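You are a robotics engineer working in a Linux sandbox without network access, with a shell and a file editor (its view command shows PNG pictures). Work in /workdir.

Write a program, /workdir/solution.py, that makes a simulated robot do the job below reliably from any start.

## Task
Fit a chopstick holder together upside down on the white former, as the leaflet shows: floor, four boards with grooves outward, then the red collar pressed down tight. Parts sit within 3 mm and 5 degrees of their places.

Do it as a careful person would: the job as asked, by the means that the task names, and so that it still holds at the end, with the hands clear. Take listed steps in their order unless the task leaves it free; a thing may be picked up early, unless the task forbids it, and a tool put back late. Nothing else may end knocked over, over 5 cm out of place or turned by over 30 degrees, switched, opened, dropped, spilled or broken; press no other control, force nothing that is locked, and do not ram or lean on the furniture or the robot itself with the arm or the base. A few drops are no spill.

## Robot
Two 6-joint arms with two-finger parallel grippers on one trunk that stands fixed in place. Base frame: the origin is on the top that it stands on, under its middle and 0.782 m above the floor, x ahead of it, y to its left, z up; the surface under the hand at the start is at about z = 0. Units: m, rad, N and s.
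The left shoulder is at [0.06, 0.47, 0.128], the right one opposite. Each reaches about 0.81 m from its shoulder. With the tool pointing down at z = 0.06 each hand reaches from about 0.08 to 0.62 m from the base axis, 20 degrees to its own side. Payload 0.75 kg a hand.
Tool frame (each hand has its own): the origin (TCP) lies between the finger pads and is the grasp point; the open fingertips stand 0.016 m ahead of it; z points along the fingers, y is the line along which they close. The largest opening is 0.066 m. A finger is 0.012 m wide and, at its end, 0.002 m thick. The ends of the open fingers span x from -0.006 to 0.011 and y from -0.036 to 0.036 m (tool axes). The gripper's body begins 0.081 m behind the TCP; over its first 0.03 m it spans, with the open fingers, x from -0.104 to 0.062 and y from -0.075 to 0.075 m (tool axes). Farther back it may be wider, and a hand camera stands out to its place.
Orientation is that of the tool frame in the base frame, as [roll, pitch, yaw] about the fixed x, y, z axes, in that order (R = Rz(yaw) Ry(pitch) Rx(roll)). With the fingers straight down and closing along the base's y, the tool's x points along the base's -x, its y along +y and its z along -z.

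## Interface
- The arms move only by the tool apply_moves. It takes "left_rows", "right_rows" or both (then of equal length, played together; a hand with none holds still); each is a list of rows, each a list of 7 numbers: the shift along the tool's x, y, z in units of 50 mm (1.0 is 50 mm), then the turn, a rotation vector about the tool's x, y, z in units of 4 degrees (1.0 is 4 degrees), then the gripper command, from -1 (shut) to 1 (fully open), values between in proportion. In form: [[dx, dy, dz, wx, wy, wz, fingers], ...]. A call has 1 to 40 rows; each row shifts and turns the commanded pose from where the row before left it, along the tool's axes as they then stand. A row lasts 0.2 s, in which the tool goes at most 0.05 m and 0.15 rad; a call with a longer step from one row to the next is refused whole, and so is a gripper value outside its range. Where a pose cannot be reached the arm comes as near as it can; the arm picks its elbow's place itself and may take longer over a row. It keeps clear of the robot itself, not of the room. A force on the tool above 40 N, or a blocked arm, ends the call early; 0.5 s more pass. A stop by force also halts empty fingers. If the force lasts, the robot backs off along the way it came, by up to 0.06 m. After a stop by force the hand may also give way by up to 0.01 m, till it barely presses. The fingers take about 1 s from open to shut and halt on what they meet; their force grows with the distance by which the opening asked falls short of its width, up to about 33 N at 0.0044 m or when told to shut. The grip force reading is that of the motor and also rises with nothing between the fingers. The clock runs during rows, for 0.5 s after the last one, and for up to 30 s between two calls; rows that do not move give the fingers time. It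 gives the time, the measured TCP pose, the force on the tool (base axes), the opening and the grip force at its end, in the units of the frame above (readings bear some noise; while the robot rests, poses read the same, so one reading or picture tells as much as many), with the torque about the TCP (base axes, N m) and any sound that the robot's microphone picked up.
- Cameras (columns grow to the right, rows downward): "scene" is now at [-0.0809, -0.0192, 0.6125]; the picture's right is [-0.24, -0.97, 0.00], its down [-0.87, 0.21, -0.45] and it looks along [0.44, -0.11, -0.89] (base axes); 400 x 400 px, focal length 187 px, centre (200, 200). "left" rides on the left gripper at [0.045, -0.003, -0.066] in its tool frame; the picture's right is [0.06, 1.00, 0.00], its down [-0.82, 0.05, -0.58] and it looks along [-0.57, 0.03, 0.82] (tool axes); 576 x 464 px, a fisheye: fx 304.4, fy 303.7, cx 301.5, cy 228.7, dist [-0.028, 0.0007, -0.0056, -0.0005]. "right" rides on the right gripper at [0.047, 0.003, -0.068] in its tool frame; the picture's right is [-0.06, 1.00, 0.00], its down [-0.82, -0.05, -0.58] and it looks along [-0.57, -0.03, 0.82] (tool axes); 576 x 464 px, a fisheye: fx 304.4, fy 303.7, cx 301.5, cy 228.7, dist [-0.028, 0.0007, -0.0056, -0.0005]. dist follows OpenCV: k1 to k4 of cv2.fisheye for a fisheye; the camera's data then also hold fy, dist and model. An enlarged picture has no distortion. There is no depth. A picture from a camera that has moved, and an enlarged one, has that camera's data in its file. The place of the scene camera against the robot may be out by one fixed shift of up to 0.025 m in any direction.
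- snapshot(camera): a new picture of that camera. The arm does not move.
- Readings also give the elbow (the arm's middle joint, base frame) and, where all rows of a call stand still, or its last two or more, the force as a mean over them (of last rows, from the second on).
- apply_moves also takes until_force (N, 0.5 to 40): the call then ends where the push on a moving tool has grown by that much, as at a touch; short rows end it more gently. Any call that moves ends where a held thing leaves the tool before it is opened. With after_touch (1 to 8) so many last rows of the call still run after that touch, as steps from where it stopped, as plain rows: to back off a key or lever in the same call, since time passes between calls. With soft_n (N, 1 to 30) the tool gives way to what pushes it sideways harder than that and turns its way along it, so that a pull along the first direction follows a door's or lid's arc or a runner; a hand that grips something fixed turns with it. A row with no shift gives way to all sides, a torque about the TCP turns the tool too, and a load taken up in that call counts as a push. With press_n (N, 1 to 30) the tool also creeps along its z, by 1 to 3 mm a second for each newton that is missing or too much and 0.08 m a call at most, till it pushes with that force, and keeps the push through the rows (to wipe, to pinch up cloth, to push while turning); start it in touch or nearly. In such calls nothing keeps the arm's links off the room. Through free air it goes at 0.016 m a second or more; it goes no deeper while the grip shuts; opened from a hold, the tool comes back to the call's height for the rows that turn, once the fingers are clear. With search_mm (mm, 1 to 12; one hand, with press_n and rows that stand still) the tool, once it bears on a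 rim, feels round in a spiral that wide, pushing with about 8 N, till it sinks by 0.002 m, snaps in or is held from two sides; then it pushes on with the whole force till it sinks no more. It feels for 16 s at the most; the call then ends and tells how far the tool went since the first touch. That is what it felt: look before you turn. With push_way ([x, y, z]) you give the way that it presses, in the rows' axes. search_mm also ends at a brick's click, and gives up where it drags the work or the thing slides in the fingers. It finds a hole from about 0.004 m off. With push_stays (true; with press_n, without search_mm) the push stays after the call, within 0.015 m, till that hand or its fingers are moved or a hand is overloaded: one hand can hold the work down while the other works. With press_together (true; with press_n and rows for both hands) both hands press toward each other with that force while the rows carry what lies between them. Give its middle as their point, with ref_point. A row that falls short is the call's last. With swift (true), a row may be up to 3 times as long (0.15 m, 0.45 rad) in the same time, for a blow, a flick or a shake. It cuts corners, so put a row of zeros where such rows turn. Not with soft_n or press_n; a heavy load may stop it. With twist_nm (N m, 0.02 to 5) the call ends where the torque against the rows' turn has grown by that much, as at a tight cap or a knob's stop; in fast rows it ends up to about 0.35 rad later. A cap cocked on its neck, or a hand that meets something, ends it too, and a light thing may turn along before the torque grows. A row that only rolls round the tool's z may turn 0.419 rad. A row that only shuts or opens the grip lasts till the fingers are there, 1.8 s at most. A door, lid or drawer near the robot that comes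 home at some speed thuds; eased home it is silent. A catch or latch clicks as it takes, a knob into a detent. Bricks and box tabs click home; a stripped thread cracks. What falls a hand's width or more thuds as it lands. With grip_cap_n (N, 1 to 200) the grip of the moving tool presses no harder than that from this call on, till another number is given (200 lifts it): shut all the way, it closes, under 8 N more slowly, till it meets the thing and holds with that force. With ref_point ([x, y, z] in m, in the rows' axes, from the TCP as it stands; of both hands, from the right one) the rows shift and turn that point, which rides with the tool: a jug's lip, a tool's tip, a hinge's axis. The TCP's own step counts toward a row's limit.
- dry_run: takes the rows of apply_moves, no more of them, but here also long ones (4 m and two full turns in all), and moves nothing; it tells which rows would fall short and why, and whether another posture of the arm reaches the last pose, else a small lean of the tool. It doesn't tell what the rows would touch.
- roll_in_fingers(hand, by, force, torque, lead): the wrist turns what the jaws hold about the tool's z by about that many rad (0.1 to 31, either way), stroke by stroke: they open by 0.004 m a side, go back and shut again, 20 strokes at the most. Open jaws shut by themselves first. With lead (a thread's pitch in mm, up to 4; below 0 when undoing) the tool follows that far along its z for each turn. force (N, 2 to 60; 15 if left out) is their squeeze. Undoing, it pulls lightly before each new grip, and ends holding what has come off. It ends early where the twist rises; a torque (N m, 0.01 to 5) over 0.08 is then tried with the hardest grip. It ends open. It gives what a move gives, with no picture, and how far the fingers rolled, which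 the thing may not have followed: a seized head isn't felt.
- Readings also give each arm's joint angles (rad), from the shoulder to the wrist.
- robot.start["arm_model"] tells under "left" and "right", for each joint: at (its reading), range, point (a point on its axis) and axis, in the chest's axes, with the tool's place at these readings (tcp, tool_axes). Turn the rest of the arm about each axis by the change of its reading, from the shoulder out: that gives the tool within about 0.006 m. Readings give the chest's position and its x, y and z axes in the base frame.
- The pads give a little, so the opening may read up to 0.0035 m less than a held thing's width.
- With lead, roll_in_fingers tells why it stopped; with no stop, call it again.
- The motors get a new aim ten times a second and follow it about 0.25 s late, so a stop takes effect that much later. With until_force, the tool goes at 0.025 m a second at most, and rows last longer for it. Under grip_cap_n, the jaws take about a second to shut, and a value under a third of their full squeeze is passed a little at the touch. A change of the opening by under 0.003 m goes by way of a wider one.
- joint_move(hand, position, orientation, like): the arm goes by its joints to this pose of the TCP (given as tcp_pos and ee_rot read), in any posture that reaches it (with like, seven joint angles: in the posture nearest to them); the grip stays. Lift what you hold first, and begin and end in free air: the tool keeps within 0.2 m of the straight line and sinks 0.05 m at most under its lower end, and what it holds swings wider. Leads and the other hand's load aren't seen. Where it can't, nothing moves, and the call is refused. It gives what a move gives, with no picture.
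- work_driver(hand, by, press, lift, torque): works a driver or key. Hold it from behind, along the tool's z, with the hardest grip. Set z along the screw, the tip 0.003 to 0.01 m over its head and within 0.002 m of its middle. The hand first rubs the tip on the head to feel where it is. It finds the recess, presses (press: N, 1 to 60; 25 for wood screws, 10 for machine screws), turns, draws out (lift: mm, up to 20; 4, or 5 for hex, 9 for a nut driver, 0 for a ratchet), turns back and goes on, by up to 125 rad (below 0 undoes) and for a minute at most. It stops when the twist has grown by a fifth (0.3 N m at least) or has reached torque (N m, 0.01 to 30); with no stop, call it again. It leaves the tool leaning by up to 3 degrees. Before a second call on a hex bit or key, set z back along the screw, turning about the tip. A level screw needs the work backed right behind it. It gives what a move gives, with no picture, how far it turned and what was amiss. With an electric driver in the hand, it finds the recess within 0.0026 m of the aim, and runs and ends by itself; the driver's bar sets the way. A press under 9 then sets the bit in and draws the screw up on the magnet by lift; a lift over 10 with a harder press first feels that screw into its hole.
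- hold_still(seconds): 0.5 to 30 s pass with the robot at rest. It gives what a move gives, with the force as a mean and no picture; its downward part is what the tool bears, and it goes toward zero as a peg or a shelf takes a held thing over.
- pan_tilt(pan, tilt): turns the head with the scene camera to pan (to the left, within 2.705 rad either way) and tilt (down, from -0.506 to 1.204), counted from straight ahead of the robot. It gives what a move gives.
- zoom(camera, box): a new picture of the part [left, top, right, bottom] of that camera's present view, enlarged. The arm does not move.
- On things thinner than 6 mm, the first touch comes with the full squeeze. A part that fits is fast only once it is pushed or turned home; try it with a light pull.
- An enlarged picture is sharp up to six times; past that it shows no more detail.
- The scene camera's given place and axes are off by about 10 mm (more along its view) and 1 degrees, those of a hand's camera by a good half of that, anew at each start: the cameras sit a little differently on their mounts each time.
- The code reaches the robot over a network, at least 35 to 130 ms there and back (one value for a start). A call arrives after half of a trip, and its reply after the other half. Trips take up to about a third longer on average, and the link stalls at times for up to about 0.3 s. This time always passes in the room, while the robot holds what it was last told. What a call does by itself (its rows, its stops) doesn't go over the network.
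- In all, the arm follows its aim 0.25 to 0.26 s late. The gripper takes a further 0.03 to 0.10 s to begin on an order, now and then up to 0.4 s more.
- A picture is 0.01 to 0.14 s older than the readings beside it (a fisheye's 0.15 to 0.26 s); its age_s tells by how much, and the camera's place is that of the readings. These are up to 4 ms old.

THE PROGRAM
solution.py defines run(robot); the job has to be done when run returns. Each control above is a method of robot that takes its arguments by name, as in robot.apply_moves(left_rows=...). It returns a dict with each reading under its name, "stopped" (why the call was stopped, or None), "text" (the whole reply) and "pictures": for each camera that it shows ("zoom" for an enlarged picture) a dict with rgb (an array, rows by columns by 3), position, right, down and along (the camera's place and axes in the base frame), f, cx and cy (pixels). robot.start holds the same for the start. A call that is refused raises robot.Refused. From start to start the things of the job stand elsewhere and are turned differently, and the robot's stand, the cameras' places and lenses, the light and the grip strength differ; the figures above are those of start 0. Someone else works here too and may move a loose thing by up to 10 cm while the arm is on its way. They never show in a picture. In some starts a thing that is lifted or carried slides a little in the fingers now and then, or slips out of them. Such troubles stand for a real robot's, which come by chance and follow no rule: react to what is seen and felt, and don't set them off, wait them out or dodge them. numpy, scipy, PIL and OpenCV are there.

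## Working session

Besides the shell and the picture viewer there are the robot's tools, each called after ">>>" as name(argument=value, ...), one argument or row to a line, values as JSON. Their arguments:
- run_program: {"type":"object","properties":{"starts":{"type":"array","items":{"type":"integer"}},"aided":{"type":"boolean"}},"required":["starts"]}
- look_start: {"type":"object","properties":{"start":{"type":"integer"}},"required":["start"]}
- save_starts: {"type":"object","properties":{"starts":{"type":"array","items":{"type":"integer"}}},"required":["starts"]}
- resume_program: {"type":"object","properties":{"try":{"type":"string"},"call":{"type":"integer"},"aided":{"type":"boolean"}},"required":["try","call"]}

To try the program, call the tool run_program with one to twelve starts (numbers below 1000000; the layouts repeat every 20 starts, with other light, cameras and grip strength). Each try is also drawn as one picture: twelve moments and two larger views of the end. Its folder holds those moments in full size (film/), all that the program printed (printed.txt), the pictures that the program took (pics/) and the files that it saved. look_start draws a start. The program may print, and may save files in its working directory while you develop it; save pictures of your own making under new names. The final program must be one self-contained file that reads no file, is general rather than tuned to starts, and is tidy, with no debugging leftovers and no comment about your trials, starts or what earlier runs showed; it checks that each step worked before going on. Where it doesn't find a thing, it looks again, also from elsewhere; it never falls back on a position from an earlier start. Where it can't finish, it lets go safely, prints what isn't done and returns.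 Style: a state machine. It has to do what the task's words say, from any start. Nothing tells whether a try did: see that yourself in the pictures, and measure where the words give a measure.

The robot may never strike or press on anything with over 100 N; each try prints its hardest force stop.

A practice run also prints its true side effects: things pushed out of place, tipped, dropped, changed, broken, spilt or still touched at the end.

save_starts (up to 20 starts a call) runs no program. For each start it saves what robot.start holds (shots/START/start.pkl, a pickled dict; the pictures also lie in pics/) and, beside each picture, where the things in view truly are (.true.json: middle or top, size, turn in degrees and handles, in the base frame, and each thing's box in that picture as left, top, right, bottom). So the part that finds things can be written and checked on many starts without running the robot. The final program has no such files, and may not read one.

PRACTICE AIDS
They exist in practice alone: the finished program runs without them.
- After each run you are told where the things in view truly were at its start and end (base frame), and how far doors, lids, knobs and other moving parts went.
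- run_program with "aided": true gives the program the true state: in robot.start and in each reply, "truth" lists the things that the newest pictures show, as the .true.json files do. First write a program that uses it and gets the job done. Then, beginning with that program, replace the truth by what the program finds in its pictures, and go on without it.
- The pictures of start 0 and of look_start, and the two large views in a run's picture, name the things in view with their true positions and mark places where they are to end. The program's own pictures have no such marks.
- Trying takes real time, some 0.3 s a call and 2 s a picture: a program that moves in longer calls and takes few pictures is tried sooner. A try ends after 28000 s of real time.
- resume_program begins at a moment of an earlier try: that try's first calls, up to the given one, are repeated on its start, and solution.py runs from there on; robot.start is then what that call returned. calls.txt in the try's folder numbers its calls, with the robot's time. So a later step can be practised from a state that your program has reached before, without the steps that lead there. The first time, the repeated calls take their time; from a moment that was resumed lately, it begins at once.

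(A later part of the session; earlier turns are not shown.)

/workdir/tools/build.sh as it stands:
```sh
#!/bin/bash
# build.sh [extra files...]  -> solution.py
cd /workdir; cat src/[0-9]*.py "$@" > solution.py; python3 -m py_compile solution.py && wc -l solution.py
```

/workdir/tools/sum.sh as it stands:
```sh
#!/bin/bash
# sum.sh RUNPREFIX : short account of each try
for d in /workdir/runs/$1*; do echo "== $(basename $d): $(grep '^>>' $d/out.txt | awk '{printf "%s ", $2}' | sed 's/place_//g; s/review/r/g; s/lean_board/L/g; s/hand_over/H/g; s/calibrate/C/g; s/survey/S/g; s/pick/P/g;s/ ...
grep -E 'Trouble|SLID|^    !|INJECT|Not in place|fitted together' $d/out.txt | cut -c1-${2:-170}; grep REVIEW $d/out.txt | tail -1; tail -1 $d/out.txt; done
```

```bash
cd /workdir && cat src/60_parts.py && sed -n 1,300p src/70_job.py
```

```text
# ---------------------------------------------------------------- where parts rest, belong and are held

def fingers_at(point, lean, camera_side=1):
    """The tool with its fingertips at a point (mm), leaning toward +x, its camera on side +x or -x."""
    return (shift(*np.array(point) * MM) @ turn("y", lean * DEG) @ turn("z", np.pi * (camera_side > 0))
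            @ DOWN @ shift(*-FINGERTIP))


@dataclass(eq=False)
class Hold:
    """A way to grip a part: the tool's pose in its frame and its width there."""
    tool: np.ndarray
    width: float
    can_place: bool = True
    behind: bool = False

    @property
    def opening(self):
        return min(WIDEST, self.width + 22 * MM)


@dataclass(eq=False)
class Kind:
    """A kind of part: the yaws that leave it the same, its usual and its odd rests, each hand's holds."""
    shape: Shape
    symmetry: int
    usual_rests: list
    odd_rests: list
    holds: dict

    @property
    def is_board(self):
        return self.symmetry == 1


@dataclass(eq=False)
class Loose:
    """A part that is not in its place yet."""
    kind: Kind
    pose: np.ndarray
    odd: bool


@dataclass(eq=False)
class Load:
    """A part in a hand: its pose there, where it was taken, and where it is to change grips."""
    shape: Shape
    hold: Hold
    in_hand: np.ndarray
    origin: np.ndarray
    stage: np.ndarray = None


@dataclass(eq=False)
class Step:
    """A place on the former, and where the part in it was last seen (both in the former's frame)."""
    name: str
    kind: Kind
    seat: np.ndarray
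    seen: np.ndarray = None
    pushes: int = 0

    @property
    def miss(self):
        """The twist from the seat to the part, about the part's middle."""
        middle = shift(*self.kind.shape.middle)
        return to_twist(inv(self.seat @ middle) @ self.seen @ middle)

    @property
    def seated(self):
        return self.seen is not None and norm(self.miss[:3]) < 3 * MM and norm(self.miss[3:]) < 5 * DEG


def board_kind(shape):
    def holds(options):
        half = shape.points[:, 1].max()
        return [Hold(turn("z", np.pi * behind) @ fingers_at((x, 0, z), lean, side),
                     2 * (half - TAPER * z * MM), lean < 10 and not behind, behind)
                for x, z, lean, side in options for behind in (False, True)]

    from_above = [(1.5, 105, 4, 1)]
    leans = [(62, -1), (80, -1), (45, -1), (62, 1), (90, 1), (100, -1), (45, 1), (110, 1), (120, -1)]
    right = holds(from_above + [(-2.9 + 5 * abs(np.cos(lean * DEG)), z, lean, side)
                                for z in (96, 75, 108) for lean, side in leans])
    left = holds([(-5, 73, 62, -1)] + [(-2.9 + 5 * abs(np.cos(lean * DEG)), 75, lean, side)
                                       for lean, side in leans])
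    odd = [shift(z=z) @ turn("y", side * lean * DEG) for side in (1, -1)
           for lean, z in ((90, 0.009), (70, 0.009), (45, 0.009), (20, 0.012), (108, 0.04))]
    return Kind(shape, 1, [shift(z=TRAY_TOP)], odd, {"right": right, "left": left})


def flat_kind(shape, symmetry, level, holds):
    odd = [shift(z=0.005), shift(z=FORMER_TOP + 0.005)]
    odd += [shift(z=0.025) @ turn(axis, tilt * DEG) for tilt in (25, -25, 55, -55)
            for axis in ("y", "x")[:4 // symmetry]]
    return Kind(shape, symmetry, [shift(z=level)], odd, {"right": holds})


FLOOR_KIND = flat_kind(FLOOR, 4, PEDESTAL_TOP, [
    Hold(fingers_at((x, 0, 5 * np.sin(lean * DEG) - 1.2), lean), 48 * MM)
    for x in (0, 14) for lean in (20, 35, 8, 48)])
COLLAR_KIND = flat_kind(COLLAR, 2, TRAY_TOP, [
    Hold(fingers_at((x, 0, 3), lean), 21.6 * MM) for x, lean in ((61, 0), (60, 20), (64, -15))])
NARROW_KIND = board_kind(NARROW)
WIDE_KIND = board_kind(WIDE)

BOARD_ENDS = np.array([[0, 0, 0], [0, 0, 0.1]])
COLLAR_BOTTOM = 62 * MM


def beside_former(azimuth, radius, z=PLATE_TOP):
    """An upright board in the former's frame, grooves outward."""
    return turn("z", azimuth) @ shift(radius, 0, z)


def leaflet_steps():
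    boards = [("right narrow", NARROW_KIND, 270), ("left narrow", NARROW_KIND, 90),
              ("near wide", WIDE_KIND, 180), ("far wide", WIDE_KIND, 360)]
    return ([Step("floor", FLOOR_KIND, shift(z=FORMER_TOP) @ turn("z", -np.pi / 2))]
            + [Step(f"{name} board", kind, beside_former(azimuth * DEG, 32.3 * MM) @ turn("y", -TAPER))
               for name, kind, azimuth in boards]
            + [Step("collar", COLLAR_KIND, shift(z=COLLAR_BOTTOM) @ turn("z", -np.pi / 2))])


# ---------------------------------------------------------------- the job

PARKED = {"left": shift(0.27, 0.40, 0.27) @ DOWN, "right": shift(0.30, -0.50, 0.27) @ DOWN}
BENCH_SPOTS = [(0.29, y, 0.03) for y in (0.13, -0.13, -0.37)]
CALIBRATION_VIEWS = {  # distance from the former; yaw, lean and side lean of the tool in degrees
    "right": [(0.13, 0, 0, 0), (0.11, 90, 10, 0), (0.11, 180, 0, 0), (0.13, 0, 30, 0), (0.13, 0, 0, 35),
              (0.11, -90, 0, 0)],
    "left": [(0.20, -70, 45, 0), (0.23, -90, 55, 0), (0.22, 0, 10, -50), (0.25, 135, -62, 0)]}
MOST_TROUBLES = 14
PRESS_FORCE = 25


class State(Enum):
    CALIBRATE = auto()
    SURVEY = auto()
    PICK = auto()
    HAND_OVER = auto()
    STAND_UP = auto()
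    PLACE_FLOOR = auto()
    PLACE_BOARD = auto()
    PLACE_COLLAR = auto()
    REVIEW = auto()
    LEAN_BOARD = auto()
    PRESS_COLLAR = auto()
    RECOVER = auto()
    FINISH = auto()
    END = auto()


class Job:
    """Each state is the method of its name, which returns the next state or raises Trouble."""

    def __init__(self, robot):
        self.rig = Rig(robot)
        self.left, self.right = self.arms = [self.rig.arms[hand] for hand in HANDS]
        self.faults = (Trouble, robot.Refused)
        self.steps = leaflet_steps()
        self.boards, self.collar = self.steps[1:-1], self.steps[-1]
        self.former = None
        self.calibrated = set()
        self.loose, self.racks, self.tried_holds = [], [], []
        self.dropped = False
        self.troubles = self.retries = 0

    def run(self):
        state = State.CALIBRATE
        while state is not State.END:
            try:
                state = getattr(self, state.name.lower())()
            except self.faults as trouble:
                print(f"Trouble in {state.name}: {trouble}")
                self.troubles += 1
                state = State.RECOVER if self.troubles <= MOST_TROUBLES else State.FINISH

    # ------------------------------------------------------------ what is known

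    @property
    def step(self):
        """The first place on the former that is still empty."""
        return next((step for step in self.steps if step.seen is None), None)

    def assembly(self, former=None, but=None):
        """The former and the parts on it, as (shape, pose)."""
        former = self.former if former is None else former
        return [(FORMER, former)] + [(step.kind.shape, former @ step.seen) for step in self.steps
                                     if step.seen is not None and step is not but]

    def obstacles(self, but=None):
        return (self.assembly() + [(TRUNK, np.eye(4))] + [(RACK, T) for T in self.racks]
                + [(part.kind.shape, part.pose) for part in self.loose if part is not but])

    # ------------------------------------------------------------ looking

    def park(self, *arms):
        for arm in arms:
            if arm.off(PARKED[arm.name], HAND.points) > 0.03:
                arm.travel(PARKED[arm.name])

    def hand_view(self, arm, points, margin=0.1):
        return self.rig.mask_fingers(self.rig.look(arm.name, points, margin))

    def view_from_above(self, arm, eye, points):
        """A picture from this place, looking down between the open fingers; None if out of reach."""
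        mount = self.rig.calibration.mount(arm.name)[:3, 3]
        goals = [shift(*eye) @ turn("z", yaw_of(self.former) + k * np.pi / 2) @ turn("y", 20 * DEG)
                 @ DOWN @ shift(*-mount) for k in range(4)]
        goals = [goal for goal in goals if arm.reaches(goal)]
        if not goals:
            return None
        arm.fingers = WIDEST
        arm.travel(min(goals, key=lambda goal: abs(arm.joints_for(goal) - arm.joints)[5]))
        return self.hand_view(arm, points, 0.03)

    def bench_views(self):
        """Sets of pictures of the bench: from the head first, then from the hands."""
        self.park(*self.arms)
        yield [self.rig.look("scene", spot, 0.31) for spot in BENCH_SPOTS]
        for arm, side in ((self.right, -1), (self.left, 1)):
            spots = [np.array([x, side * y, 0]) for x in (0.22, 0.38) for y in (0.07, 0.27)]
            views = [self.view_from_above(arm, spot + (0, 0, 0.32), spot + square(170, 0)) for spot in spots]
            self.park(arm)
            yield [view for view in views if view]

    def find_former(self):
        self.park(*self.arms)
        for spot in sorted(BENCH_SPOTS, key=lambda spot: abs(spot[1] - BENCH_SPOTS[1][1])):
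            view = self.rig.look("scene", spot, 0.31)
            for T in view.scan(FORMER, np.eye(4), np.arange(-45, 45, 10) * DEG):
                parts = self.assembly(T)[1:]
                fit = view.find(FORMER, T, spread(6, [1, 1, 6]), parts)
                if fit.support > 0.75:
                    view = self.rig.look("scene", apply(fit.pose, FORMER.points), 0.02)
                    fit = view.find(FORMER, fit.pose, spread(4, 1.5), parts)
                    self.former = shift(*fit.pose[:2, 3]) @ turn("z", yaw_of(fit.pose))
                    return fit
        raise Trouble("the former is not to be seen")

    def looks_like(self, kind, fit):
        """Whether the colours inside the outline suit this kind of part."""
        if kind is COLLAR_KIND:
            red, green, _ = np.median(fit.view.colours(apply(fit.pose, square(39, 18))), axis=0)
            return red > 1.55 * green
        if kind is FLOOR_KIND:
            face = fit.view.colours(apply(fit.pose, np.r_[circle(9, 5), circle(17, 5)])).mean(1)
            hole = fit.view.colours(apply(fit.pose, circle(2, 5))).mean(1)
            tone = np.median(face)
            return np.mean(np.abs(face - tone) < 0.15 * tone) > 0.8 and np.abs(hole - tone).max() > 0.2 * tone
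        return True

    def right_way_round(self, kind, fit):
        """The fitted pose, with a board's grooves on the side where the picture has them."""
        T, half_turn = fit.pose, turn("z", np.pi)
        if not kind.is_board:
            return T
        if apply(inv(T), fit.view.pose[:3, 3])[0] < 0:
            T = T @ half_turn
        return T if fit.view.shows_lines(kind.shape, T, self.assembly()) else T @ half_turn

    def is_known(self, shape, T):
        middle = apply(T, shape.middle)
        return any(norm(apply(P, other.middle) - middle) < 20 * MM for other, P in self.obstacles()
                   if other is not FORMER)

    def search(self, kind, view, rests):
        """Note the parts of this kind that the picture shows resting in one of these ways."""
        shape, usual = kind.shape, rests is kind.usual_rests
        sigma = spread([5, 5, 2], [1, 1, 7]) if usual else spread(7, 9)
        yaws = np.arange(0, 360 / kind.symmetry, 9 if kind is COLLAR_KIND or not usual else 15) * DEG
        guesses = [T for rest in rests for T in view.scan(shape, rest, yaws, 6 if usual else 3)]
        fits = [view.find(shape, T, sigma) for T in guesses if not self.is_known(shape, T)]
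        for fit in sorted(fits, key=lambda fit: -fit.support)[:5]:
            if fit.support < 0.62 or self.is_known(shape, fit.pose) or not self.looks_like(kind, fit):
                continue
            close = view
            if view.camera == "scene":
                close = self.rig.look("scene", apply(fit.pose, shape.points), 0.03)
            others = self.obstacles()
            fit = close.find(shape, fit.pose, spread(2, 2) if usual else spread(6, 4), others)
            rival = {NARROW: WIDE, WIDE: NARROW}.get(shape)
            if fit.support < 0.72 or rival and close.find(
                    rival, fit.pose, spread(5, 3), others).support > fit.support:
                continue
            T = self.right_way_round(kind, fit)
            odd = tilt_of(T) > 8 * DEG or abs(T[2, 3] - kind.usual_rests[0][2, 3]) > 10 * MM
            self.loose.append(Loose(kind, T, odd))
            if kind.is_board and not odd and apart(T, self.former) > 0.08:
                self.racks = [P for P in self.racks if apart(P, T) > 0.02] + [T]

    def sight(self, arm, shape, T, sigma, others):
        fit = self.hand_view(arm, apply(T, shape.points)).find(shape, T, sigma, others)
        if fit.support < 0.62:
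            raise Trouble("the part is not where it was")
        return fit

    def measure_load(self, arm, view=None):
        """See how the part sits in the fingers now."""
        load = arm.load
        view = view or self.hand_view(arm, apply(arm.load_pose, load.shape.points))
        tool, pinch = self.rig.tool_in(view), apply(inv(load.in_hand), FINGERTIP)
        fits = [view.find(load.shape, tool @ load.in_hand, sigma, self.assembly(), pinch)
                for sigma in (spread(1, 1.5), spread([4, 1, 4], [3, 7, 3]))]
        fit = fits[fits[1].support > fits[0].support + 0.03]
        if fit.support < 0.55:
            raise Trouble("the part is not where it was in the fingers")
        load.in_hand = inv(tool) @ fit.pose

    def locate(self, arm):
        """The former as this hand sees it now; the load is measured in the same picture."""
        points = np.r_[apply(arm.load_pose, arm.load.shape.points),
                       apply(self.former, np.r_[square(47, 22), square(25, 114)])]
        view = self.hand_view(arm, points, 0.05)
        self.measure_load(arm, view)
        fit = view.find(FORMER, self.former, spread(1.5, [0.3, 0.3, 0.6]),
                        self.assembly()[1:] + [(arm.load.shape, arm.load_pose)])
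        if fit.support < 0.5:
            raise Trouble("the former is not where it was")
        return fit.pose

    # ------------------------------------------------------------ gripping and setting down

    def stages(self, arm, hold):
        """Upright poses at which the right hand could take over a board that is held like this."""
        if arm is self.left:
            places = [shift(x, y, z) @ turn("z", yaw * DEG) for z in (0.055, 0.1) for yaw in (140, 165, 115)
                      for x, y in ((0.21, 0), (0.21, -0.04), (0.25, 0))]
        else:
            places = [self.former @ beside_former(azimuth * DEG, 57 * MM) for azimuth in (270, 180)]
        return [T @ turn("z", np.pi * hold.behind) for T in places]

    def stage_for(self, arm, part, hold):
        others, top = self.obstacles(part), part.kind.holds["right"][hold.behind].tool
        if arm is self.left and HAND.gap(hold.tool, [(HAND, top)]) < 3 * MM:
            return None
        for T in self.stages(arm, hold):
            above = shift(z=0.04) @ T
            if (arm.reaches(T @ hold.tool, above @ hold.tool) and self.right.reaches(T @ top, above @ top)
                    and HAND.gap(T @ hold.tool, others) > 5 * MM and self.is_off_bench(T @ hold.tool)
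                    and (arm is self.right or part.kind.shape.gap(T, others) > 15 * MM)):
                return T
        return None

    @staticmethod
    def is_off_bench(tool):
        return apply(tool, np.concatenate(HAND.pieces[2:]))[:, 2].min() > 0.02

    def ways_to_take(self, part):
        """The grips that an arm can get on the part without touching anything else, best first."""
        kind, others = part.kind, self.obstacles(part)
        for hand, holds in kind.holds.items():
            arm = self.rig.arms[hand]
            poses = [part.pose @ turn("z", 2 * np.pi * k / kind.symmetry) for k in range(kind.symmetry)]
            poses.sort(key=lambda T: abs(wrap(yaw_of(T) + 110 * DEG)))
            for hold, T in ((hold, T) for hold in holds for T in poses):
                tool = T @ hold.tool
                above = [shift(z=z) @ tool for z in (0, 0.015, 0.03, 0.05)]
                lowest = apply(T, np.concatenate(kind.shape.pieces))[:, 2].min()
                if (not arm.reaches(*above) or tool[2, 2] > -0.35 or abs(tool[2, 1]) > 0.6
                        or apply(tool, FINGERTIP)[2] < lowest - 1 * MM or not self.is_off_bench(tool)):
                    continue
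                body = hand_shape(hold.opening)
                if any(body.gap(P, others) < -0.5 * MM for P in above):
                    continue
                stage = None if hold.can_place else self.stage_for(arm, part, hold)
                if hold.can_place or stage is not None:
                    yield arm, hold, T, stage

    def take(self, arm, kind, T, hold, others, odd=False):
        """Come down on the part by sight and grip it."""
        shape = kind.shape
        top = apply(T, shape.points)[:, 2].max()
        depth = np.clip(top - apply(T @ hold.tool, FINGERTIP)[2], 0, 0.015 if odd else 0.05)
        away = -(T @ hold.tool)[:3, 2] if odd else np.array([0, 0, 1.0])
        arm.fingers = hold.opening
        arm.travel(shift(z=0.035) @ shift(*away * (depth + 0.01)) @ T @ hold.tool)
        fit = self.sight(arm, shape, T, spread(7, 6 if odd else 2.5), others)
        if not np.allclose(self.right_way_round(kind, fit), fit.pose):
            raise Trouble("the board's grooves are on its other side")
        for _ in range(3):
            goal = shift(*away * (depth + 0.008)) @ fit.pose @ hold.tool
            arm.move(shift(z=max(0, arm.pose[2, 3] - goal[2, 3])) @ goal, goal, step=12 * MM)
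            arm.settle(goal)
            fit = self.sight(arm, shape, fit.pose, spread(2, 1.5), others)
            if arm.off(shift(*away * (depth + 0.008)) @ fit.pose @ hold.tool, [FINGERTIP]) < 2 * MM:
                break
        arm.move(fit.pose @ hold.tool, step=6 * MM)
        arm.settle(fit.pose @ hold.tool, tries=4)
        T = self.sight(arm, shape, fit.pose, spread(2, 1.5), others).pose
        if apart(arm.pose, T @ hold.tool) > 3.5 * MM:
            raise Trouble("the fingers did not get round the part")
        in_hand = inv(arm.pose) @ T
        arm.grip(0)
        if not -4.5 * MM < arm.opening - hold.width < 2.5 * MM:
            arm.grip(hold.opening)
            raise Trouble("the fingers did not shut on the part")
        arm.load = Load(shape, hold, in_hand, T)

    @staticmethod
    def let_go(arm):
        arm.grip(arm.load.hold.opening)
        arm.load = None
        arm.rise(0.03, 8 * MM)

    def align(self, arm, place, points):
        """Bring the load to a place in the former's frame by sight; returns the former as last seen."""
        former = self.locate(arm)
        for allowed in (0.9, 1.1, 1.4, 1.8, 2.2):
            arm.bring(former @ place, points)
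            former = self.locate(arm)
            if arm.off(arm.holding(former @ place), apply(arm.load.in_hand, points)) < allowed * MM:
                return former
        raise Trouble("the part would not line up with its place")

    def set_upright(self, arm, place, outward):
        """Stand the board on the former's plate and let go once it is seen to be down and plumb."""
        former = self.align(arm, shift(*outward * 1.5 * MM) @ place @ shift(z=0.014), BOARD_ENDS)
        for slack in (1, 1, 1.3, 1.6, 2):
            arm.bring(former @ shift(*outward * 0.5 * MM) @ place @ shift(z=0.004), BOARD_ENDS)
            arm.carry(former @ place @ shift(z=-2.5 * MM), step=2 * MM)
```

```bash
cd /workdir && sed -n 300,620p src/70_job.py; cat dev/hooks.py
```

```text
            arm.carry(former @ place @ shift(z=-2.5 * MM), step=2 * MM)
            former = self.locate(arm)
            miss = to_twist(inv(former @ place) @ arm.load_pose)
            if (np.abs(miss) < slack * spread([2, 1.2, 1.5], [1, 0.9, 2])).all():
                seen = inv(former) @ arm.load_pose
                self.let_go(arm)
                return seen
        raise Trouble("the board would not stand")

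    def next_for_load(self):
        if self.left.load:
            return State.HAND_OVER
        if not self.right.load.hold.can_place:
            return State.STAND_UP
        return {FLOOR: State.PLACE_FLOOR, COLLAR: State.PLACE_COLLAR}.get(self.right.load.shape,
                                                                          State.PLACE_BOARD)

    # ------------------------------------------------------------ the states

    def calibrate(self):
        rig, calibration = self.rig, self.rig.calibration
        fit = self.find_former()
        if not self.calibrated:
            calibration.set_former(self.former)
            rig.learn("former", fit)
        for arm in (arm for arm in (self.right, self.left) if arm not in self.calibrated):
            count = 0
            for distance, yaw, lean, side in CALIBRATION_VIEWS[arm.name]:
                goal = arm.raised(shift(*apply(self.former, (0, 0, 0.08))) @ turn("z", yaw * DEG)
                                  @ turn("x", side * DEG) @ turn("y", -lean * DEG) @ DOWN
                                  @ shift(0.04, 0, -distance))
                if not arm.reaches(goal):
                    continue
                arm.travel(goal)
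                fingers = finger_shape(arm.opening)
                view = rig.look(arm.name, np.r_[apply(self.former, FORMER.points),
                                                apply(goal, fingers.points)], 0.12)
                if count < 2:
                    fit = view.find(fingers, rig.tool_in(view), spread(7, 1))
                    if fit.support > 0.75:
                        rig.learn("fingers", fit)
                rig.mask_fingers(view)
                guesses = view.scan(FORMER, np.eye(4), yaw_of(self.former) + np.arange(-12, 13, 6) * DEG, 2)
                fit = best(view.find(FORMER, T, spread(7, [3, 3, 4])) for T in guesses + [self.former])
                if fit.support > 0.75:
                    rig.learn("former", fit)
                    self.former, count = calibration.former, count + 1
            if count < 2:
                raise Trouble(f"the {arm.name} hand's camera does not see the former")
            self.calibrated.add(arm)
            self.park(arm)
        return State.SURVEY

    def survey(self):
        """Find the loose parts; if the next one is missing, look harder and from elsewhere."""
        needed = [step.kind for step in self.steps if step.seen is None]
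        self.loose = []

        def missing(kind):
            return needed.count(kind) - sum(part.kind is kind for part in self.loose)

        for views in self.bench_views():
            for kind, view in ((kind, view) for kind in dict.fromkeys(needed) for view in views):
                if missing(kind) > 0:
                    self.search(kind, view, kind.usual_rests)
            for view in views:
                if missing(needed[0]) > 0:
                    self.search(needed[0], view, needed[0].odd_rests)
            if missing(needed[0]) <= 0:
                break
        if not any(part.kind is needed[0] for part in self.loose):
            raise Trouble(f"the {self.step.name} is not to be seen")
        return State.PICK

    def pick(self):
        parts = sorted((part for part in self.loose if part.kind is self.step.kind),
                       key=lambda part: (not part.odd, apart(part.pose, self.former) > 0.08, part.pose[1, 3]))
        if not parts:
            return State.SURVEY
        ways = [(part, *way) for part in parts for _, way in zip(range(3), self.ways_to_take(part))]
        if not ways:
            raise Trouble(f"no hand can get a grip on the {self.step.name}")
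        part, arm, hold, T, stage = min(ways, key=lambda way: sum(
            np.allclose(way[3] @ way[2].tool, tool, atol=0.1) and apart(way[3] @ way[2].tool, tool) < 0.008
            for tool in self.tried_holds) // (1 if way[0].odd else 2))
        self.tried_holds.append(T @ hold.tool)
        self.park(*(other for other in self.arms if other is not arm))
        self.take(arm, part.kind, T, hold, self.obstacles(part), part.odd)
        self.loose.remove(part)
        arm.load.stage, self.retries, self.dropped = stage, 0, False
        self.tried_holds.pop()
        arm.rise(0.045, 8 * MM)
        self.measure_load(arm)
        return self.next_for_load()

    def hand_over(self):
        left, kind = self.left, self.step.kind
        goal, others = left.holding(left.load.stage), self.obstacles()
        if tilt_of(left.load_pose) < 10 * DEG and all(
                min(HAND.gap(T, others), kind.shape.gap(T @ left.load.in_hand, others)) > 10 * MM
                for T in left.line(left.pose, goal, 0.015)):
            left.move(goal)
        else:
            left.travel(goal)
        self.measure_load(left)
        if tilt_of(left.load_pose) > 3 * DEG:
            left.carry(left.load.stage)
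        hold = kind.holds["right"][left.load.hold.behind]
        self.take(self.right, kind, left.load_pose, hold, [(finger_shape(left.opening), left.pose)])
        left.grip(WIDEST)
        left.load = None
        left.move(left.pose @ shift(z=-0.05), step=10 * MM)
        left.move(shift(y=0.08, z=0.04) @ left.pose)
        self.park(left)
        self.measure_load(self.right)
        return self.next_for_load()

    def stand_up(self):
        """Stand a board that is held the wrong way on the former's ledge, to take it anew."""
        arm, kind = self.right, self.step.kind
        stage = self.stage_for(arm, Loose(kind, arm.load_pose, True), arm.load.hold)
        if stage is None:
            raise Trouble("there is no room to stand the board up")
        place = inv(self.former) @ stage
        outward = np.r_[place[:2, 3], 0] / norm(place[:2, 3])
        arm.travel(arm.holding(self.former @ shift(*outward * 0.01) @ place @ shift(z=0.025)))
        self.loose.append(Loose(kind, self.former @ self.set_upright(arm, place, outward), False))
        return State.PICK

    def place_floor(self):
        arm, step = self.right, self.step
        arm.travel(arm.holding(self.former @ shift(z=0.03) @ step.seat))
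        former = self.align(arm, shift(z=0.009) @ step.seat, [(0, 0, 0)])
        arm.carry(former @ step.seat, step=3 * MM)
        seen = inv(self.locate(arm)) @ arm.load_pose
        if norm(seen[:2, 3]) > 1.8 * MM:
            raise Trouble("the floor's hole is not over the pin")
        self.let_go(arm)
        step.seen = step.seat
        return State.REVIEW

    def place_board(self):
        """Carry the board round the former to its side and stand it in the slot."""
        arm, step = self.right, self.step
        held = inv(self.former) @ arm.load_pose
        begin, end = ((np.arctan2(T[1, 3], T[0, 3]) - np.pi / 4) % (2 * np.pi) + np.pi / 4
                      for T in (held, step.seat))
        begin = np.clip(begin, 80 * DEG, 380 * DEG)
        orbit = [self.former @ beside_former(azimuth, 0.095, 0.05) @ turn("y", -14 * DEG)
                 for azimuth in np.linspace(begin, end, int(abs(begin - end) / 0.22) + 2)]
        place = beside_former(end, 32.7 * MM) @ turn("y", -0.6 * DEG)
        arm.carry(pose(arm.load_pose[:3, :3], orbit[0][:3, 3]), *orbit)
        self.measure_load(arm)
        arm.carry(self.former @ place @ shift(0.012, 0, 0.024), step=10 * MM)
        step.seen = self.set_upright(arm, place, np.array([np.cos(end), np.sin(end), 0]))
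        return State.REVIEW

    def place_collar(self):
        """Hook one corner over the boards that stand out most, draw them in, level out and slide down."""
        arm, step = self.right, self.collar
        out = sum(board.miss[4] * board.seat[:3, 0] for board in self.boards)
        x, y = np.where(out[:2] + (-0.5 * DEG, 0.5 * DEG) > 0, 1, -1)

        def at(offset, z, dip):
            return (shift(x * offset * MM, y * offset * MM, z * MM)
                    @ from_twist(np.array([0, 0, 0, -y, x, 0]) * dip * DEG) @ pose(step.seat[:3, :3]))

        arm.travel(arm.holding(self.former @ at(0, 158, 0)))
        former = self.align(arm, at(6, 148, 9), [(0, 0, 0)])
        arm.bring(former @ at(6, 135, 9), [(0, 0, 0)])
        arm.carry(former @ at(-4, 135, 9), former @ at(-3.5, 128, 4), step=2 * MM)
        for place in (at(-2, 122, 0), at(0, 110, 0), at(0, 85, 0), at(0, 67, 0)):
            arm.carry(former @ place, step=3 * MM)
            former = self.locate(arm)
            seen = inv(former) @ arm.load_pose
            if seen[2, 3] > place[2, 3] + 5 * MM or tilt_of(seen) > 5 * DEG:
                raise Trouble("the collar caught on a board")
        arm.carry(former @ step.seat, step=2 * MM)
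        self.let_go(arm)
        step.seen = step.seat
        return State.REVIEW

    def review(self):
        """Look down on the former and see where each part is; that decides what comes next."""
        view = self.view_from_above(self.right, apply(self.former, (0, 0, 0.268)),
                                    apply(self.former, square(58, 130)))
        fit = view and view.find(FORMER, self.former, spread(1.5, [0.2, 0.2, 0.6]), self.assembly()[1:])
        if not fit or fit.support < 0.45:
            raise Trouble("the former is not where it was")
        self.former_seen = former = fit.pose
        for step in [step for step in self.steps if step.seen is not None or step is self.step and self.dropped]:
            shape, others = step.kind.shape, self.assembly(former, but=step)
            if step.kind.is_board:
                fit = best(view.find(shape, former @ step.seat @ turn("y", lean * DEG),
                                     spread([0.4, 1.5, 1], [0.5, 2, 0.7]), others, (0, 0, 0))
                           for lean in (0, 3, 9, 15, 21))
            else:
                sigma = spread([0.7, 0.7, 3], 2) if step is self.collar else spread(0.6, [1, 1, 3])
                fit = view.find(shape, former @ step.seat, sigma, others)
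            if fit.support > 0.62:
                self.dropped = self.dropped and step.seen is not None
                step.seen = inv(former) @ fit.pose
            else:
                step.seen, step.pushes, self.dropped = None, 0, True
        if self.dropped:
            return State.SURVEY
        if self.collar.seen is None:
            return State.LEAN_BOARD if self.board_to_lean() else State.PICK
        if self.collar.pushes == 0 or not self.collar.seated and self.collar.pushes < 4:
            return State.PRESS_COLLAR
        return State.FINISH

    def board_to_lean(self):
        """A board that was just set, has tipped outward, or stands upright opposite another."""
        for board, opposite in zip(self.boards, (self.boards[k] for k in (1, 0, 3, 2))):
            if board.seen is None or board.miss[4] < 1.5 * DEG:
                continue
            both = opposite.seen is not None and opposite.miss[4] > 1.5 * DEG
            if board.pushes < (6 if board.miss[4] > 4.5 * DEG else 3 if both else 1):
                return board
        return None

    def lean_board(self):
        """Push the board against the former with shut fingertips, and leave it slowly."""
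        arm, board = self.right, self.board_to_lean()
        board.pushes += 1

        def at(lean):
            edge = apply(self.former_seen @ board.seat @ turn("y", lean), (BOARD_THICKNESS / 2, 0, 0.109))
            return shift(*edge) @ turn("z", yaw_of(self.former @ board.seat)) @ fingers_at((7.9, 0, -8), 0)

        lean = board.miss[4]
        arm.grip(0.5 * MM)
        arm.travel(at(lean + 5 * DEG))
        arm.settle(at(lean + 5 * DEG), within=1 * MM)
        arm.move(*map(at, np.linspace(lean + 2 * DEG, -0.8 * DEG, 4)), step=1 * MM, rest=2)
        arm.move(at(1.3 * DEG), step=0.25 * MM)
        arm.move(at(5 * DEG), step=0.7 * MM)
        arm.move(shift(z=0.04) @ at(8 * DEG))
        return State.REVIEW

    def press_collar(self):
        """Straddle the boards with the open fingers and press on both sides of the collar at once."""
        arm, collar = self.right, self.collar
        yaw = (270, 180)[collar.pushes % 2] * DEG
        collar.pushes += 1
        touch = (self.former_seen @ shift(z=collar.seen[2, 3] + COLLAR_HEIGHT) @ turn("z", yaw)
                 @ fingers_at((0, 0, 0), 0))
        arm.travel(shift(z=0.06) @ touch)
        arm.settle(shift(z=0.06) @ touch)
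        arm.move(shift(z=0.006) @ touch, step=6 * MM, rest=3)
        idle = arm.reading("ft_force")[2]
        for _ in range(16):
            arm.send([shift(z=-z * MM) @ arm.aim for z in (1.5, 3)], rest=3)
            if arm.reading("ft_force")[2] - idle > PRESS_FORCE:
                break
        arm.send(arm.line(arm.aim, arm.read_pose(), 5 * MM))
        arm.move(shift(z=0.07) @ touch, step=6 * MM)
        return State.REVIEW

    def recover(self):
        """Find out what the hands still hold, get them into free air, and go on from there."""
        for arm in self.arms:
            if arm.load and arm.opening < arm.load.hold.width - 8 * MM:
                arm.load, self.dropped = None, True
        if self.left.load and self.right.load:
            self.left.grip(WIDEST)
            self.left.load = None
        self.retries += 1
        for arm in (self.right, self.left):
            if not arm.load:
                if arm is self.left and self.right.load:
                    arm.move(arm.pose @ shift(z=-0.05), step=10 * MM)
                self.park(arm)
                arm.grip(WIDEST)
        if len(self.calibrated) < 2:
            return State.CALIBRATE
        for arm in (arm for arm in self.arms if arm.load):
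            if self.retries > 2:
                self.put_down(arm)
                break
            arm.rise(0.03, 5 * MM)
            self.measure_load(arm)
            return self.next_for_load()
        self.find_former()
        self.loose = []
        return State.REVIEW

    def put_down(self, arm):
        """Put the load back where it was taken; a board that was passed over goes on the ledge."""
        load = arm.load
        self.retries = 0
        place = load.origin
        if arm is self.right and load.shape in (NARROW, WIDE) and tilt_of(place) < 30 * DEG:
            place = self.stages(arm, load.hold)[0]
        arm.travel(arm.holding(shift(z=0.03) @ place))
        arm.bring(shift(z=0.022) @ place, [(0, 0, 0)])
        arm.carry(place, step=4 * MM)
        self.let_go(arm)

    def finish(self):
        for arm in (self.right, self.left):
            for action in (self.put_down, self.let_go, self.park, self.park):
                try:
                    if arm.load or action == self.park:
                        action(arm)
                except self.faults as trouble:
                    print(f"Trouble while clearing the {arm.name} hand: {trouble}")
        undone = [step.name for step in self.steps if not step.seated]
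        print(f"Not in place: {', '.join(undone)}." if undone else "The holder is fitted together.")
        return State.END


def run(robot):
    Job(robot).run()


# ---- development hooks
import pickle as _pk, time as _tm
np.set_printoptions(suppress=True, linewidth=200, precision=2)
_LOG=[]; _MOVES=[]
def sh(T):
    v=to_twist(T); return '['+' '.join('%.1f'%a for a in v[:3]*1e3)+' | '+' '.join('%.1f'%a for a in np.degrees(v[3:]))+']'
def _name(shape):
    return next((k for k,v in globals().items() if v is shape),'fingers')
_look=Rig.look
def _look2(self,camera,*a,**k):
    v=_look(self,camera,*a,**k); v.n=len(_LOG)
    _LOG.append(dict(cam=camera,call=self.robot._n,f=v.f,cx=v.centre[0]+.5,cy=v.centre[1]+.5,pose=v.pose.copy(),joints=v.joints,fits=[],tag=getattr(self,'tag',''),x=self.calibration.x.copy(),mounts=self.calibration.mounts,former=self.calibration.former,
       state={k:w for k,w in self.state.items() if k not in('pictures','text')}))
    return v
Rig.look=_look2
_find=View.find
def _find2(self,shape,expected,sigma,others=(),pivot=None,**k):
    f=_find(self,shape,expected,sigma,others,pivot,**k)
    _LOG[self.n]['fits'].append(dict(shape=_name(shape),expected=expected,sigma=sigma,others=[(_name(s),T) for s,T in others],pivot=pivot,pose=self.pose.copy(),in_camera=f.in_camera,support=f.support,information=f.information,mask=np.packbits(self.masked)))
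    print('    . pic',self.n,self.camera,_name(shape),'sup %.2f'%f.support,'d',sh(inv(expected)@f.pose))
    return f
View.find=_find2
_send=Arm.send
def _send2(self,*a,**k):
    q0=self.joints; a0=self.linkage.joints(self.aim)
    try: r=_send(self,*a,**k)
    except Trouble:
        print('    ! call',self.rig.robot._n,self.name,'at',sh(self.pose),[l for l in self.rig.state['text'].split('\n') if not l.startswith(('t:','left_','right_','chest','head'))]); raise
    st=self.rig.state
    if self.rig.tag=='press_collar': print('    press z %.1f aim %.1f'%(apply(self.pose,FINGERTIP)[2]*1e3,(self.aim[2,3]-self.read_pose()[2,3])*1e3),self.reading('ft_force'),self.opening)
    _MOVES.append(dict(hand=self.name,call=self.rig.robot._n,q0=q0,a0=a0,aims=np.array([self.linkage.joints(T) for T in a[0]]),a1=self.linkage.joints(self.aim),q1=self.joints,force=self.reading('ft_force'),opening=self.opening,tag=getattr(self.rig,'tag','')))
    extra=[l for l in st['text'].split('\n') if not any(l.startswith(w) for w in('t:','left_','right_','chest','head','left joints','right joints'))]
    if r or extra: print('    ! call',self.rig.robot._n,self.name,r,extra)
    return r
Arm.send=_send2
_settle=Arm.settle
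def _settle2(self,goal,points=(FINGERTIP,),*a,**k):
    n=self.rig.robot._n; o=self.off(goal,points); r=_settle(self,goal,points,*a,**k)
    print('    ~ settle',self.name,'%.1f -> %.1f in %d'%(o*1e3,self.off(goal,points)*1e3,self.rig.robot._n-n),'call',self.rig.robot._n); return r
Arm.settle=_settle2
_grip=Arm.grip
def _grip2(self,*a,**k):
    T=self.pose; r=_grip(self,*a,**k)
    print('    # grip',self.name,'%.1f'%(self.opening*1e3),'F',self.reading('grasp_force'),'moved',sh(inv(T)@self.pose),'call',self.rig.robot._n); return r
Arm.grip=_grip2
def _wrap_state(name):
    f=getattr(Job,name)
    def g(self):
        self.rig.tag=name; print('>>',name,self.step.name if self.step else '','call',self.rig.robot._n,'pic',len(_LOG),'t',self.rig.state['t'])
        try: return f(self)
        finally:
            if name=='review': print('   REVIEW',' '.join('[%.1f %.1f %.1f|%.1f %.1f %.1f]'%(*(s.miss[:3]*1e3),*np.degrees(s.miss[3:])) for s in self.steps if s.seen is not None))
            if name=='survey': print('   LOOSE',[(_name(p.kind.shape),sh(p.pose),bool(p.odd)) for p in self.loose])
    setattr(Job,name,g)
for _s in State:
    if _s is not State.END: _wrap_state(_s.name.lower())
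_ml=Job.measure_load
def _ml2(self,arm,*a):
    A=arm.load.in_hand; _ml(self,arm,*a); B=arm.load.in_hand
    d=apply(inv(B),FINGERTIP)-apply(inv(A),FINGERTIP); r=to_twist(inv(A)@B)[3:]
    if norm(d)>2.5e-3 or norm(r)>2.5*DEG: print('   SLID',_name(arm.load.shape),'pic',len(_LOG)-1,d*1e3,np.degrees(r),'tips now',apply(inv(B),FINGERTIP)*1e3)
Job.measure_load=_ml2
_loc=Job.locate
def _loc2(self,arm):
    F=_loc(self,arm); print('    = held vs seat',sh(inv(F@self.step.seat)@arm.load_pose),arm.reading('ft_force')); return F
Job.locate=_loc2
_run=run
def run(robot):
    t=_tm.process_time()
    import sys; sys.stdout=open('out.txt','w',buffering=1)
    try: _run(robot)
    finally:
        _pk.dump(_LOG,open('views.pkl','wb')); _pk.dump(_MOVES,open('moves.pkl','wb')); print('cpu %.0f s, %d pictures'%(_tm.process_time()-t,len(_LOG)))
```

```bash
cd /workdir && python3 - <<'E'
import re
p='src/70_job.py'; s=open(p).read()
s=s.replace("fit = fits[fits[1].support > fits[0].support + 0.03]","fit = fits[1] if fits[1].support > fits[0].support + 0.03 else fits[0]")
s=s.replace("        self.former = None\n","        self.former = self.former_seen = None\n")
open(p,'w').write(s)
E
bash tools/build.sh dev/hooks.py
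```

```text
1632 solution.py
```

>>> run_program(
  starts=[2],
  aided=true,
)

```text
start 2: the program ran to its end; ended at 298 s after 160 calls; force stops 0; side effects: none; picture: runs/013_start2/film.png
truly, at the start (base frame, m): narrow side board middle [0.23, 0.092, 0.068], turned -84.0 degrees; narrow side board middle [0.385, -0.34, 0.068], turned -92.0 degrees; wide side board middle [0.389, 0.108, 0.068], turned -84.0 degrees; wide side board middle [0.31, 0.1, 0.068], turned -84.0 degrees; floor piece middle [0.265, 0.0, 0.028], turned -84.0 degrees; clamping collar middle [0.238, -0.398, 0.018], turned 82.0 degrees; gluing former middle [0.325, -0.15, 0.06], turned -90.0 degrees; rough wooden holder middle [0.285, 0.27, 0.032], turned -160.0 degrees; rough wooden holder middle [0.37, 0.29, 0.032], turned -162.0 degrees; parts board middle [0.31, 0.055, 0.014], turned -84.0 degrees; rough wooden holder middle [0.455, 0.315, 0.032], turned -157.0 degrees; holder leaflet middle [0.601, -0.072, 0.133], turned -83.0 degrees; parts board middle [0.3, -0.372, 0.014], turned -92.0 degrees; rough wooden holder middle [0.58, 0.25, 0.059], turned -62.0 degrees; rough wooden holder middle [0.35, 0.44, 0.032], turned -110.0 degrees; rough wooden holder middle [0.525, -0.381, 0.059], turned -82.0 degrees
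truly, at the end (base frame, m): narrow side board middle [0.23, 0.092, 0.068], turned -84.0 degrees; narrow side board middle [0.326, -0.18, 0.073], turned 0.0 degrees; wide side board middle [0.389, 0.108, 0.068], turned -84.0 degrees; wide side board middle [0.31, 0.1, 0.068], turned -84.0 degrees; floor piece middle [0.325, -0.15, 0.116], turned -90.0 degrees; clamping collar middle [0.238, -0.398, 0.018], turned 82.0 degrees; rough wooden holder middle [0.35, 0.44, 0.032], turned -110.0 degrees; rough wooden holder middle [0.285, 0.27, 0.032], turned -160.0 degrees; rough wooden holder middle [0.37, 0.29, 0.032], turned -162.0 degrees; hand brush middle [0.32, 0.63, 0.039], turned -82.0 degrees; rough wooden holder middle [0.455, 0.315, 0.032], turned -157.0 degrees; wood chip middle [0.54, 0.394, 0.004], turned 108.0 degrees; gluing former middle [0.325, -0.15, 0.06], turned -90.0 degrees; rough wooden holder middle [0.58, 0.25, 0.059], turned -62.0 degrees; wood chip middle [0.575, 0.439, 0.003], turned -44.0 degrees; rough wooden holder middle [0.525, -0.381, 0.059], turned -82.0 degrees
truly, parts that move: grinder switch slides from 0 (shut) to 12 (open) mm: -0 at the start, -0 to -0 on the way, -0 at the end; sanding pad turns from 0 (shut) to 360 (open) degrees: -0 at the start, -0 to -0 on the way, -0 at the end
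```

```bash
cd /workdir && bash tools/sum.sh 013; grep -v '^    \. pic' runs/013_start2/out.txt | cut -c1-200 | head -90
```

```text
== 013_start2: C S P floor r P board r L r P REC REC REC REC REC REC REC REC REC REC REC REC REC REC finish 
   SLID FLOOR pic 38 [-0.24  0.17  3.32] [-1.36  0.32  0.41] tips now [0.22 0.   2.95]
Trouble in PICK: the board's grooves are on its other side
    ! call 133 right None ['right hand out of reach, approached as far as the arm can: row 1 (row 1: the arm is stretched; short by 0.005 m and 0.0 rad)']
Trouble in RECOVER: the right hand did not get there
Trouble in RECOVER: the right hand did not get there
Trouble in RECOVER: the right hand did not get there
Trouble in RECOVER: the right hand did not get there
    ! call 141 right None ['right hand out of reach, approached as far as the arm can: row 1 (row 1: joint 4 at its end (1 is at the shoulder); short by 0.011 m and 0.07 
Trouble in RECOVER: the right hand did not get there
    ! call 143 right None ['right hand out of reach, approached as far as the arm can: row 2 (row 2: joint 4 at its end (1 is at the shoulder); short by 0.008 m and 0.105
Trouble in RECOVER: the right hand did not get there
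    ! call 145 right None ['right hand out of reach, approached as far as the arm can: row 2 (row 2: joint 4 at its end (1 is at the shoulder); short by 0.007 m and 0.105
Trouble in RECOVER: the right hand did not get there
    ! call 147 right None ['right hand out of reach, approached as far as the arm can: row 2 (row 2: joint 4 at its end (1 is at the shoulder); short by 0.006 m and 0.105
Trouble in RECOVER: the right hand did not get there
    ! call 149 right None ['right hand out of reach, approached as far as the arm can: row 2 (row 2: joint 4 at its end (1 is at the shoulder); short by 0.007 m and 0.105
Trouble in RECOVER: the right hand did not get there
Trouble in RECOVER: the right hand did not get there
Trouble in RECOVER: the right hand did not get there
Trouble in RECOVER: the right hand did not get there
Trouble in RECOVER: the right hand did not get there
    ! call 158 right None ['right hand out of reach, approached as far as the arm can: row 9 (row 9: joint 5 at its end (1 is at the shoulder); short by 0.004 m and 0.035
Trouble in RECOVER: the right hand did not get there
Trouble while clearing the right hand: the right hand did not get there
Trouble while clearing the right hand: the right hand did not get there
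Not in place: left narrow board, near wide board, far wide board, collar.
   REVIEW [0.1 0.4 0.0|0.0 0.3 -0.4] [0.3 1.4 -0.2|-0.3 0.2 -0.1]
cpu 39 s, 54 pictures
>> calibrate floor call 1 pic 0 t 0.0
>> survey floor call 29 pic 12 t 75.3
   LOOSE [('NARROW', '[386.4 -344.9 7.8 | -0.3 0.1 178.4]', False), ('COLLAR', '[235.3 -401.5 10.9 | 0.0 0.0 82.5]', False), ('FLOOR', '[265.2 -2.3 24.9 | 1.0 -0.6 5.8]', False), ('NARROW', '[236.1 87
>> pick floor call 56 pic 34 t 112.2
    ~ settle right 2.0 -> 0.8 in 3 call 62
    ~ settle right 0.9 -> 1.0 in 2 call 66
    # grip right 47.3 F 32.3 moved [-1.0 -0.4 -0.1 | -0.0 -0.3 -0.1] call 68
>> place_floor floor call 70 pic 38 t 134.0
   SLID FLOOR pic 38 [-0.24  0.17  3.32] [-1.36  0.32  0.41] tips now [0.22 0.   2.95]
    = held vs seat [-1.1 -2.0 22.3 | -1.5 0.0 0.3] [1.7, 1.5, 1.8]
    ~ settle right 1.1 -> 0.2 in 4 call 77
    = held vs seat [-0.2 -0.1 8.4 | -0.2 0.0 0.1] [-0.6, -0.9, -0.4]
    = held vs seat [-0.6 0.3 3.1 | 0.1 0.4 0.0] [-0.1, -2.2, 4.0]
    # grip right 65.9 F 0.0 moved [0.6 0.3 1.5 | -0.1 -0.1 0.0] call 81
>> review right narrow board call 82 pic 41 t 147.3
   REVIEW [0.2 1.3 0.3|-0.1 0.1 -0.4]
>> pick right narrow board call 84 pic 42 t 149.7
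    ~ settle right 1.4 -> 0.5 in 1 call 88
    ~ settle right 2.3 -> 0.5 in 2 call 92
    # grip right 46.7 F 32.5 moved [-0.2 0.1 -0.2 | -0.1 -0.1 0.1] call 94
>> place_board right narrow board call 96 pic 46 t 165.6
    = held vs seat [12.3 -2.8 22.2 | -0.1 2.0 0.2] [2.6, 3.5, -0.2]
    ~ settle right 2.1 -> 0.6 in 2 call 103
    = held vs seat [2.0 -1.7 14.4 | -0.4 2.2 -0.1] [3.8, 2.8, 0.1]
    ~ settle right 0.4 -> 0.4 in 0 call 105
    = held vs seat [2.6 0.0 13.5 | 0.1 2.3 -0.1] [2.9, 3.0, 0.2]
    ~ settle right 1.4 -> 0.5 in 7 call 114
    = held vs seat [0.0 -0.3 0.3 | -0.0 1.7 0.2] [1.0, 1.0, 9.1]
    # grip right 65.7 F 0.0 moved [0.9 0.8 3.2 | -0.3 0.4 0.0] call 117
>> review left narrow board call 118 pic 51 t 191.9
   REVIEW [0.2 1.5 0.1|-0.2 0.1 -0.4] [3.4 2.0 -0.9|-0.5 3.2 0.1]
>> lean_board left narrow board call 120 pic 52 t 193.9
    # grip right 0.0 F 24.2 moved [-0.4 -0.5 0.1 | -0.1 0.3 0.3] call 121
    ~ settle right 2.2 -> 0.7 in 2 call 124
>> review left narrow board call 128 pic 52 t 211.2
   REVIEW [0.1 0.4 0.0|0.0 0.3 -0.4] [0.3 1.4 -0.2|-0.3 0.2 -0.1]
>> pick left narrow board call 130 pic 53 t 213.0
Trouble in PICK: the board's grooves are on its other side
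>> recover left narrow board call 132 pic 54 t 219.0
    ! call 133 right None ['right hand out of reach, approached as far as the arm can: row 1 (row 1: the arm is stretched; short by 0.005 m and 0.0 rad)']
Trouble in RECOVER: the right hand did not get there
>> recover left narrow board call 133 pic 54 t 220.4
Trouble in RECOVER: the right hand did not get there
>> recover left narrow board call 135 pic 54 t 228.1
Trouble in RECOVER: the right hand did not get there
>> recover left narrow board call 137 pic 54 t 235.2
Trouble in RECOVER: the right hand did not get there
>> recover left narrow board call 139 pic 54 t 242.1
    ! call 141 right None ['right hand out of reach, approached as far as the arm can: row 1 (row 1: joint 4 at its end (1 is at the shoulder); short by 0.011 m and 0.07 rad)']
Trouble in RECOVER: the right hand did not get there
>> recover left narrow board call 141 pic 54 t 251.8
    ! call 143 right None ['right hand out of reach, approached as far as the arm can: row 2 (row 2: joint 4 at its end (1 is at the shoulder); short by 0.008 m and 0.105 rad)']
Trouble in RECOVER: the right hand did not get there
>> recover left narrow board call 143 pic 54 t 254.4
    ! call 145 right None ['right hand out of reach, approached as far as the arm can: row 2 (row 2: joint 4 at its end (1 is at the shoulder); short by 0.007 m and 0.105 rad)']
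Trouble in RECOVER: the right hand did not get there
>> recover left narrow board call 145 pic 54 t 256.4
    ! call 147 right None ['right hand out of reach, approached as far as the arm can: row 2 (row 2: joint 4 at its end (1 is at the shoulder); short by 0.006 m and 0.105 rad)']
Trouble in RECOVER: the right hand did not get there
>> recover left narrow board call 147 pic 54 t 258.3
    ! call 149 right None ['right hand out of reach, approached as far as the arm can: row 2 (row 2: joint 4 at its end (1 is at the shoulder); short by 0.007 m and 0.105 rad)']
Trouble in RECOVER: the right hand did not get there
>> recover left narrow board call 149 pic 54 t 260.2
Trouble in RECOVER: the right hand did not get there
>> recover left narrow board call 151 pic 54 t 267.6
Trouble in RECOVER: the right hand did not get there
>> recover left narrow board call 153 pic 54 t 273.7
Trouble in RECOVER: the right hand did not get there
>> recover left narrow board call 155 pic 54 t 277.1
Trouble in RECOVER: the right hand did not get there
>> recover left narrow board call 157 pic 54 t 282.7
    ! call 158 right None ['right hand out of reach, approached as far as the arm can: row 9 (row 9: joint 5 at its end (1 is at the shoulder); short by 0.004 m and 0.035 rad)']
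Trouble in RECOVER: the right hand did not get there
>> finish left narrow board call 158 pic 54 t 285.1
Trouble while clearing the right hand: the right hand did not get there
Trouble while clearing the right hand: the right hand did not get there
Not in place: left narrow board, near wide board, far wide board, collar.
cpu 39 s, 54 pictures
```

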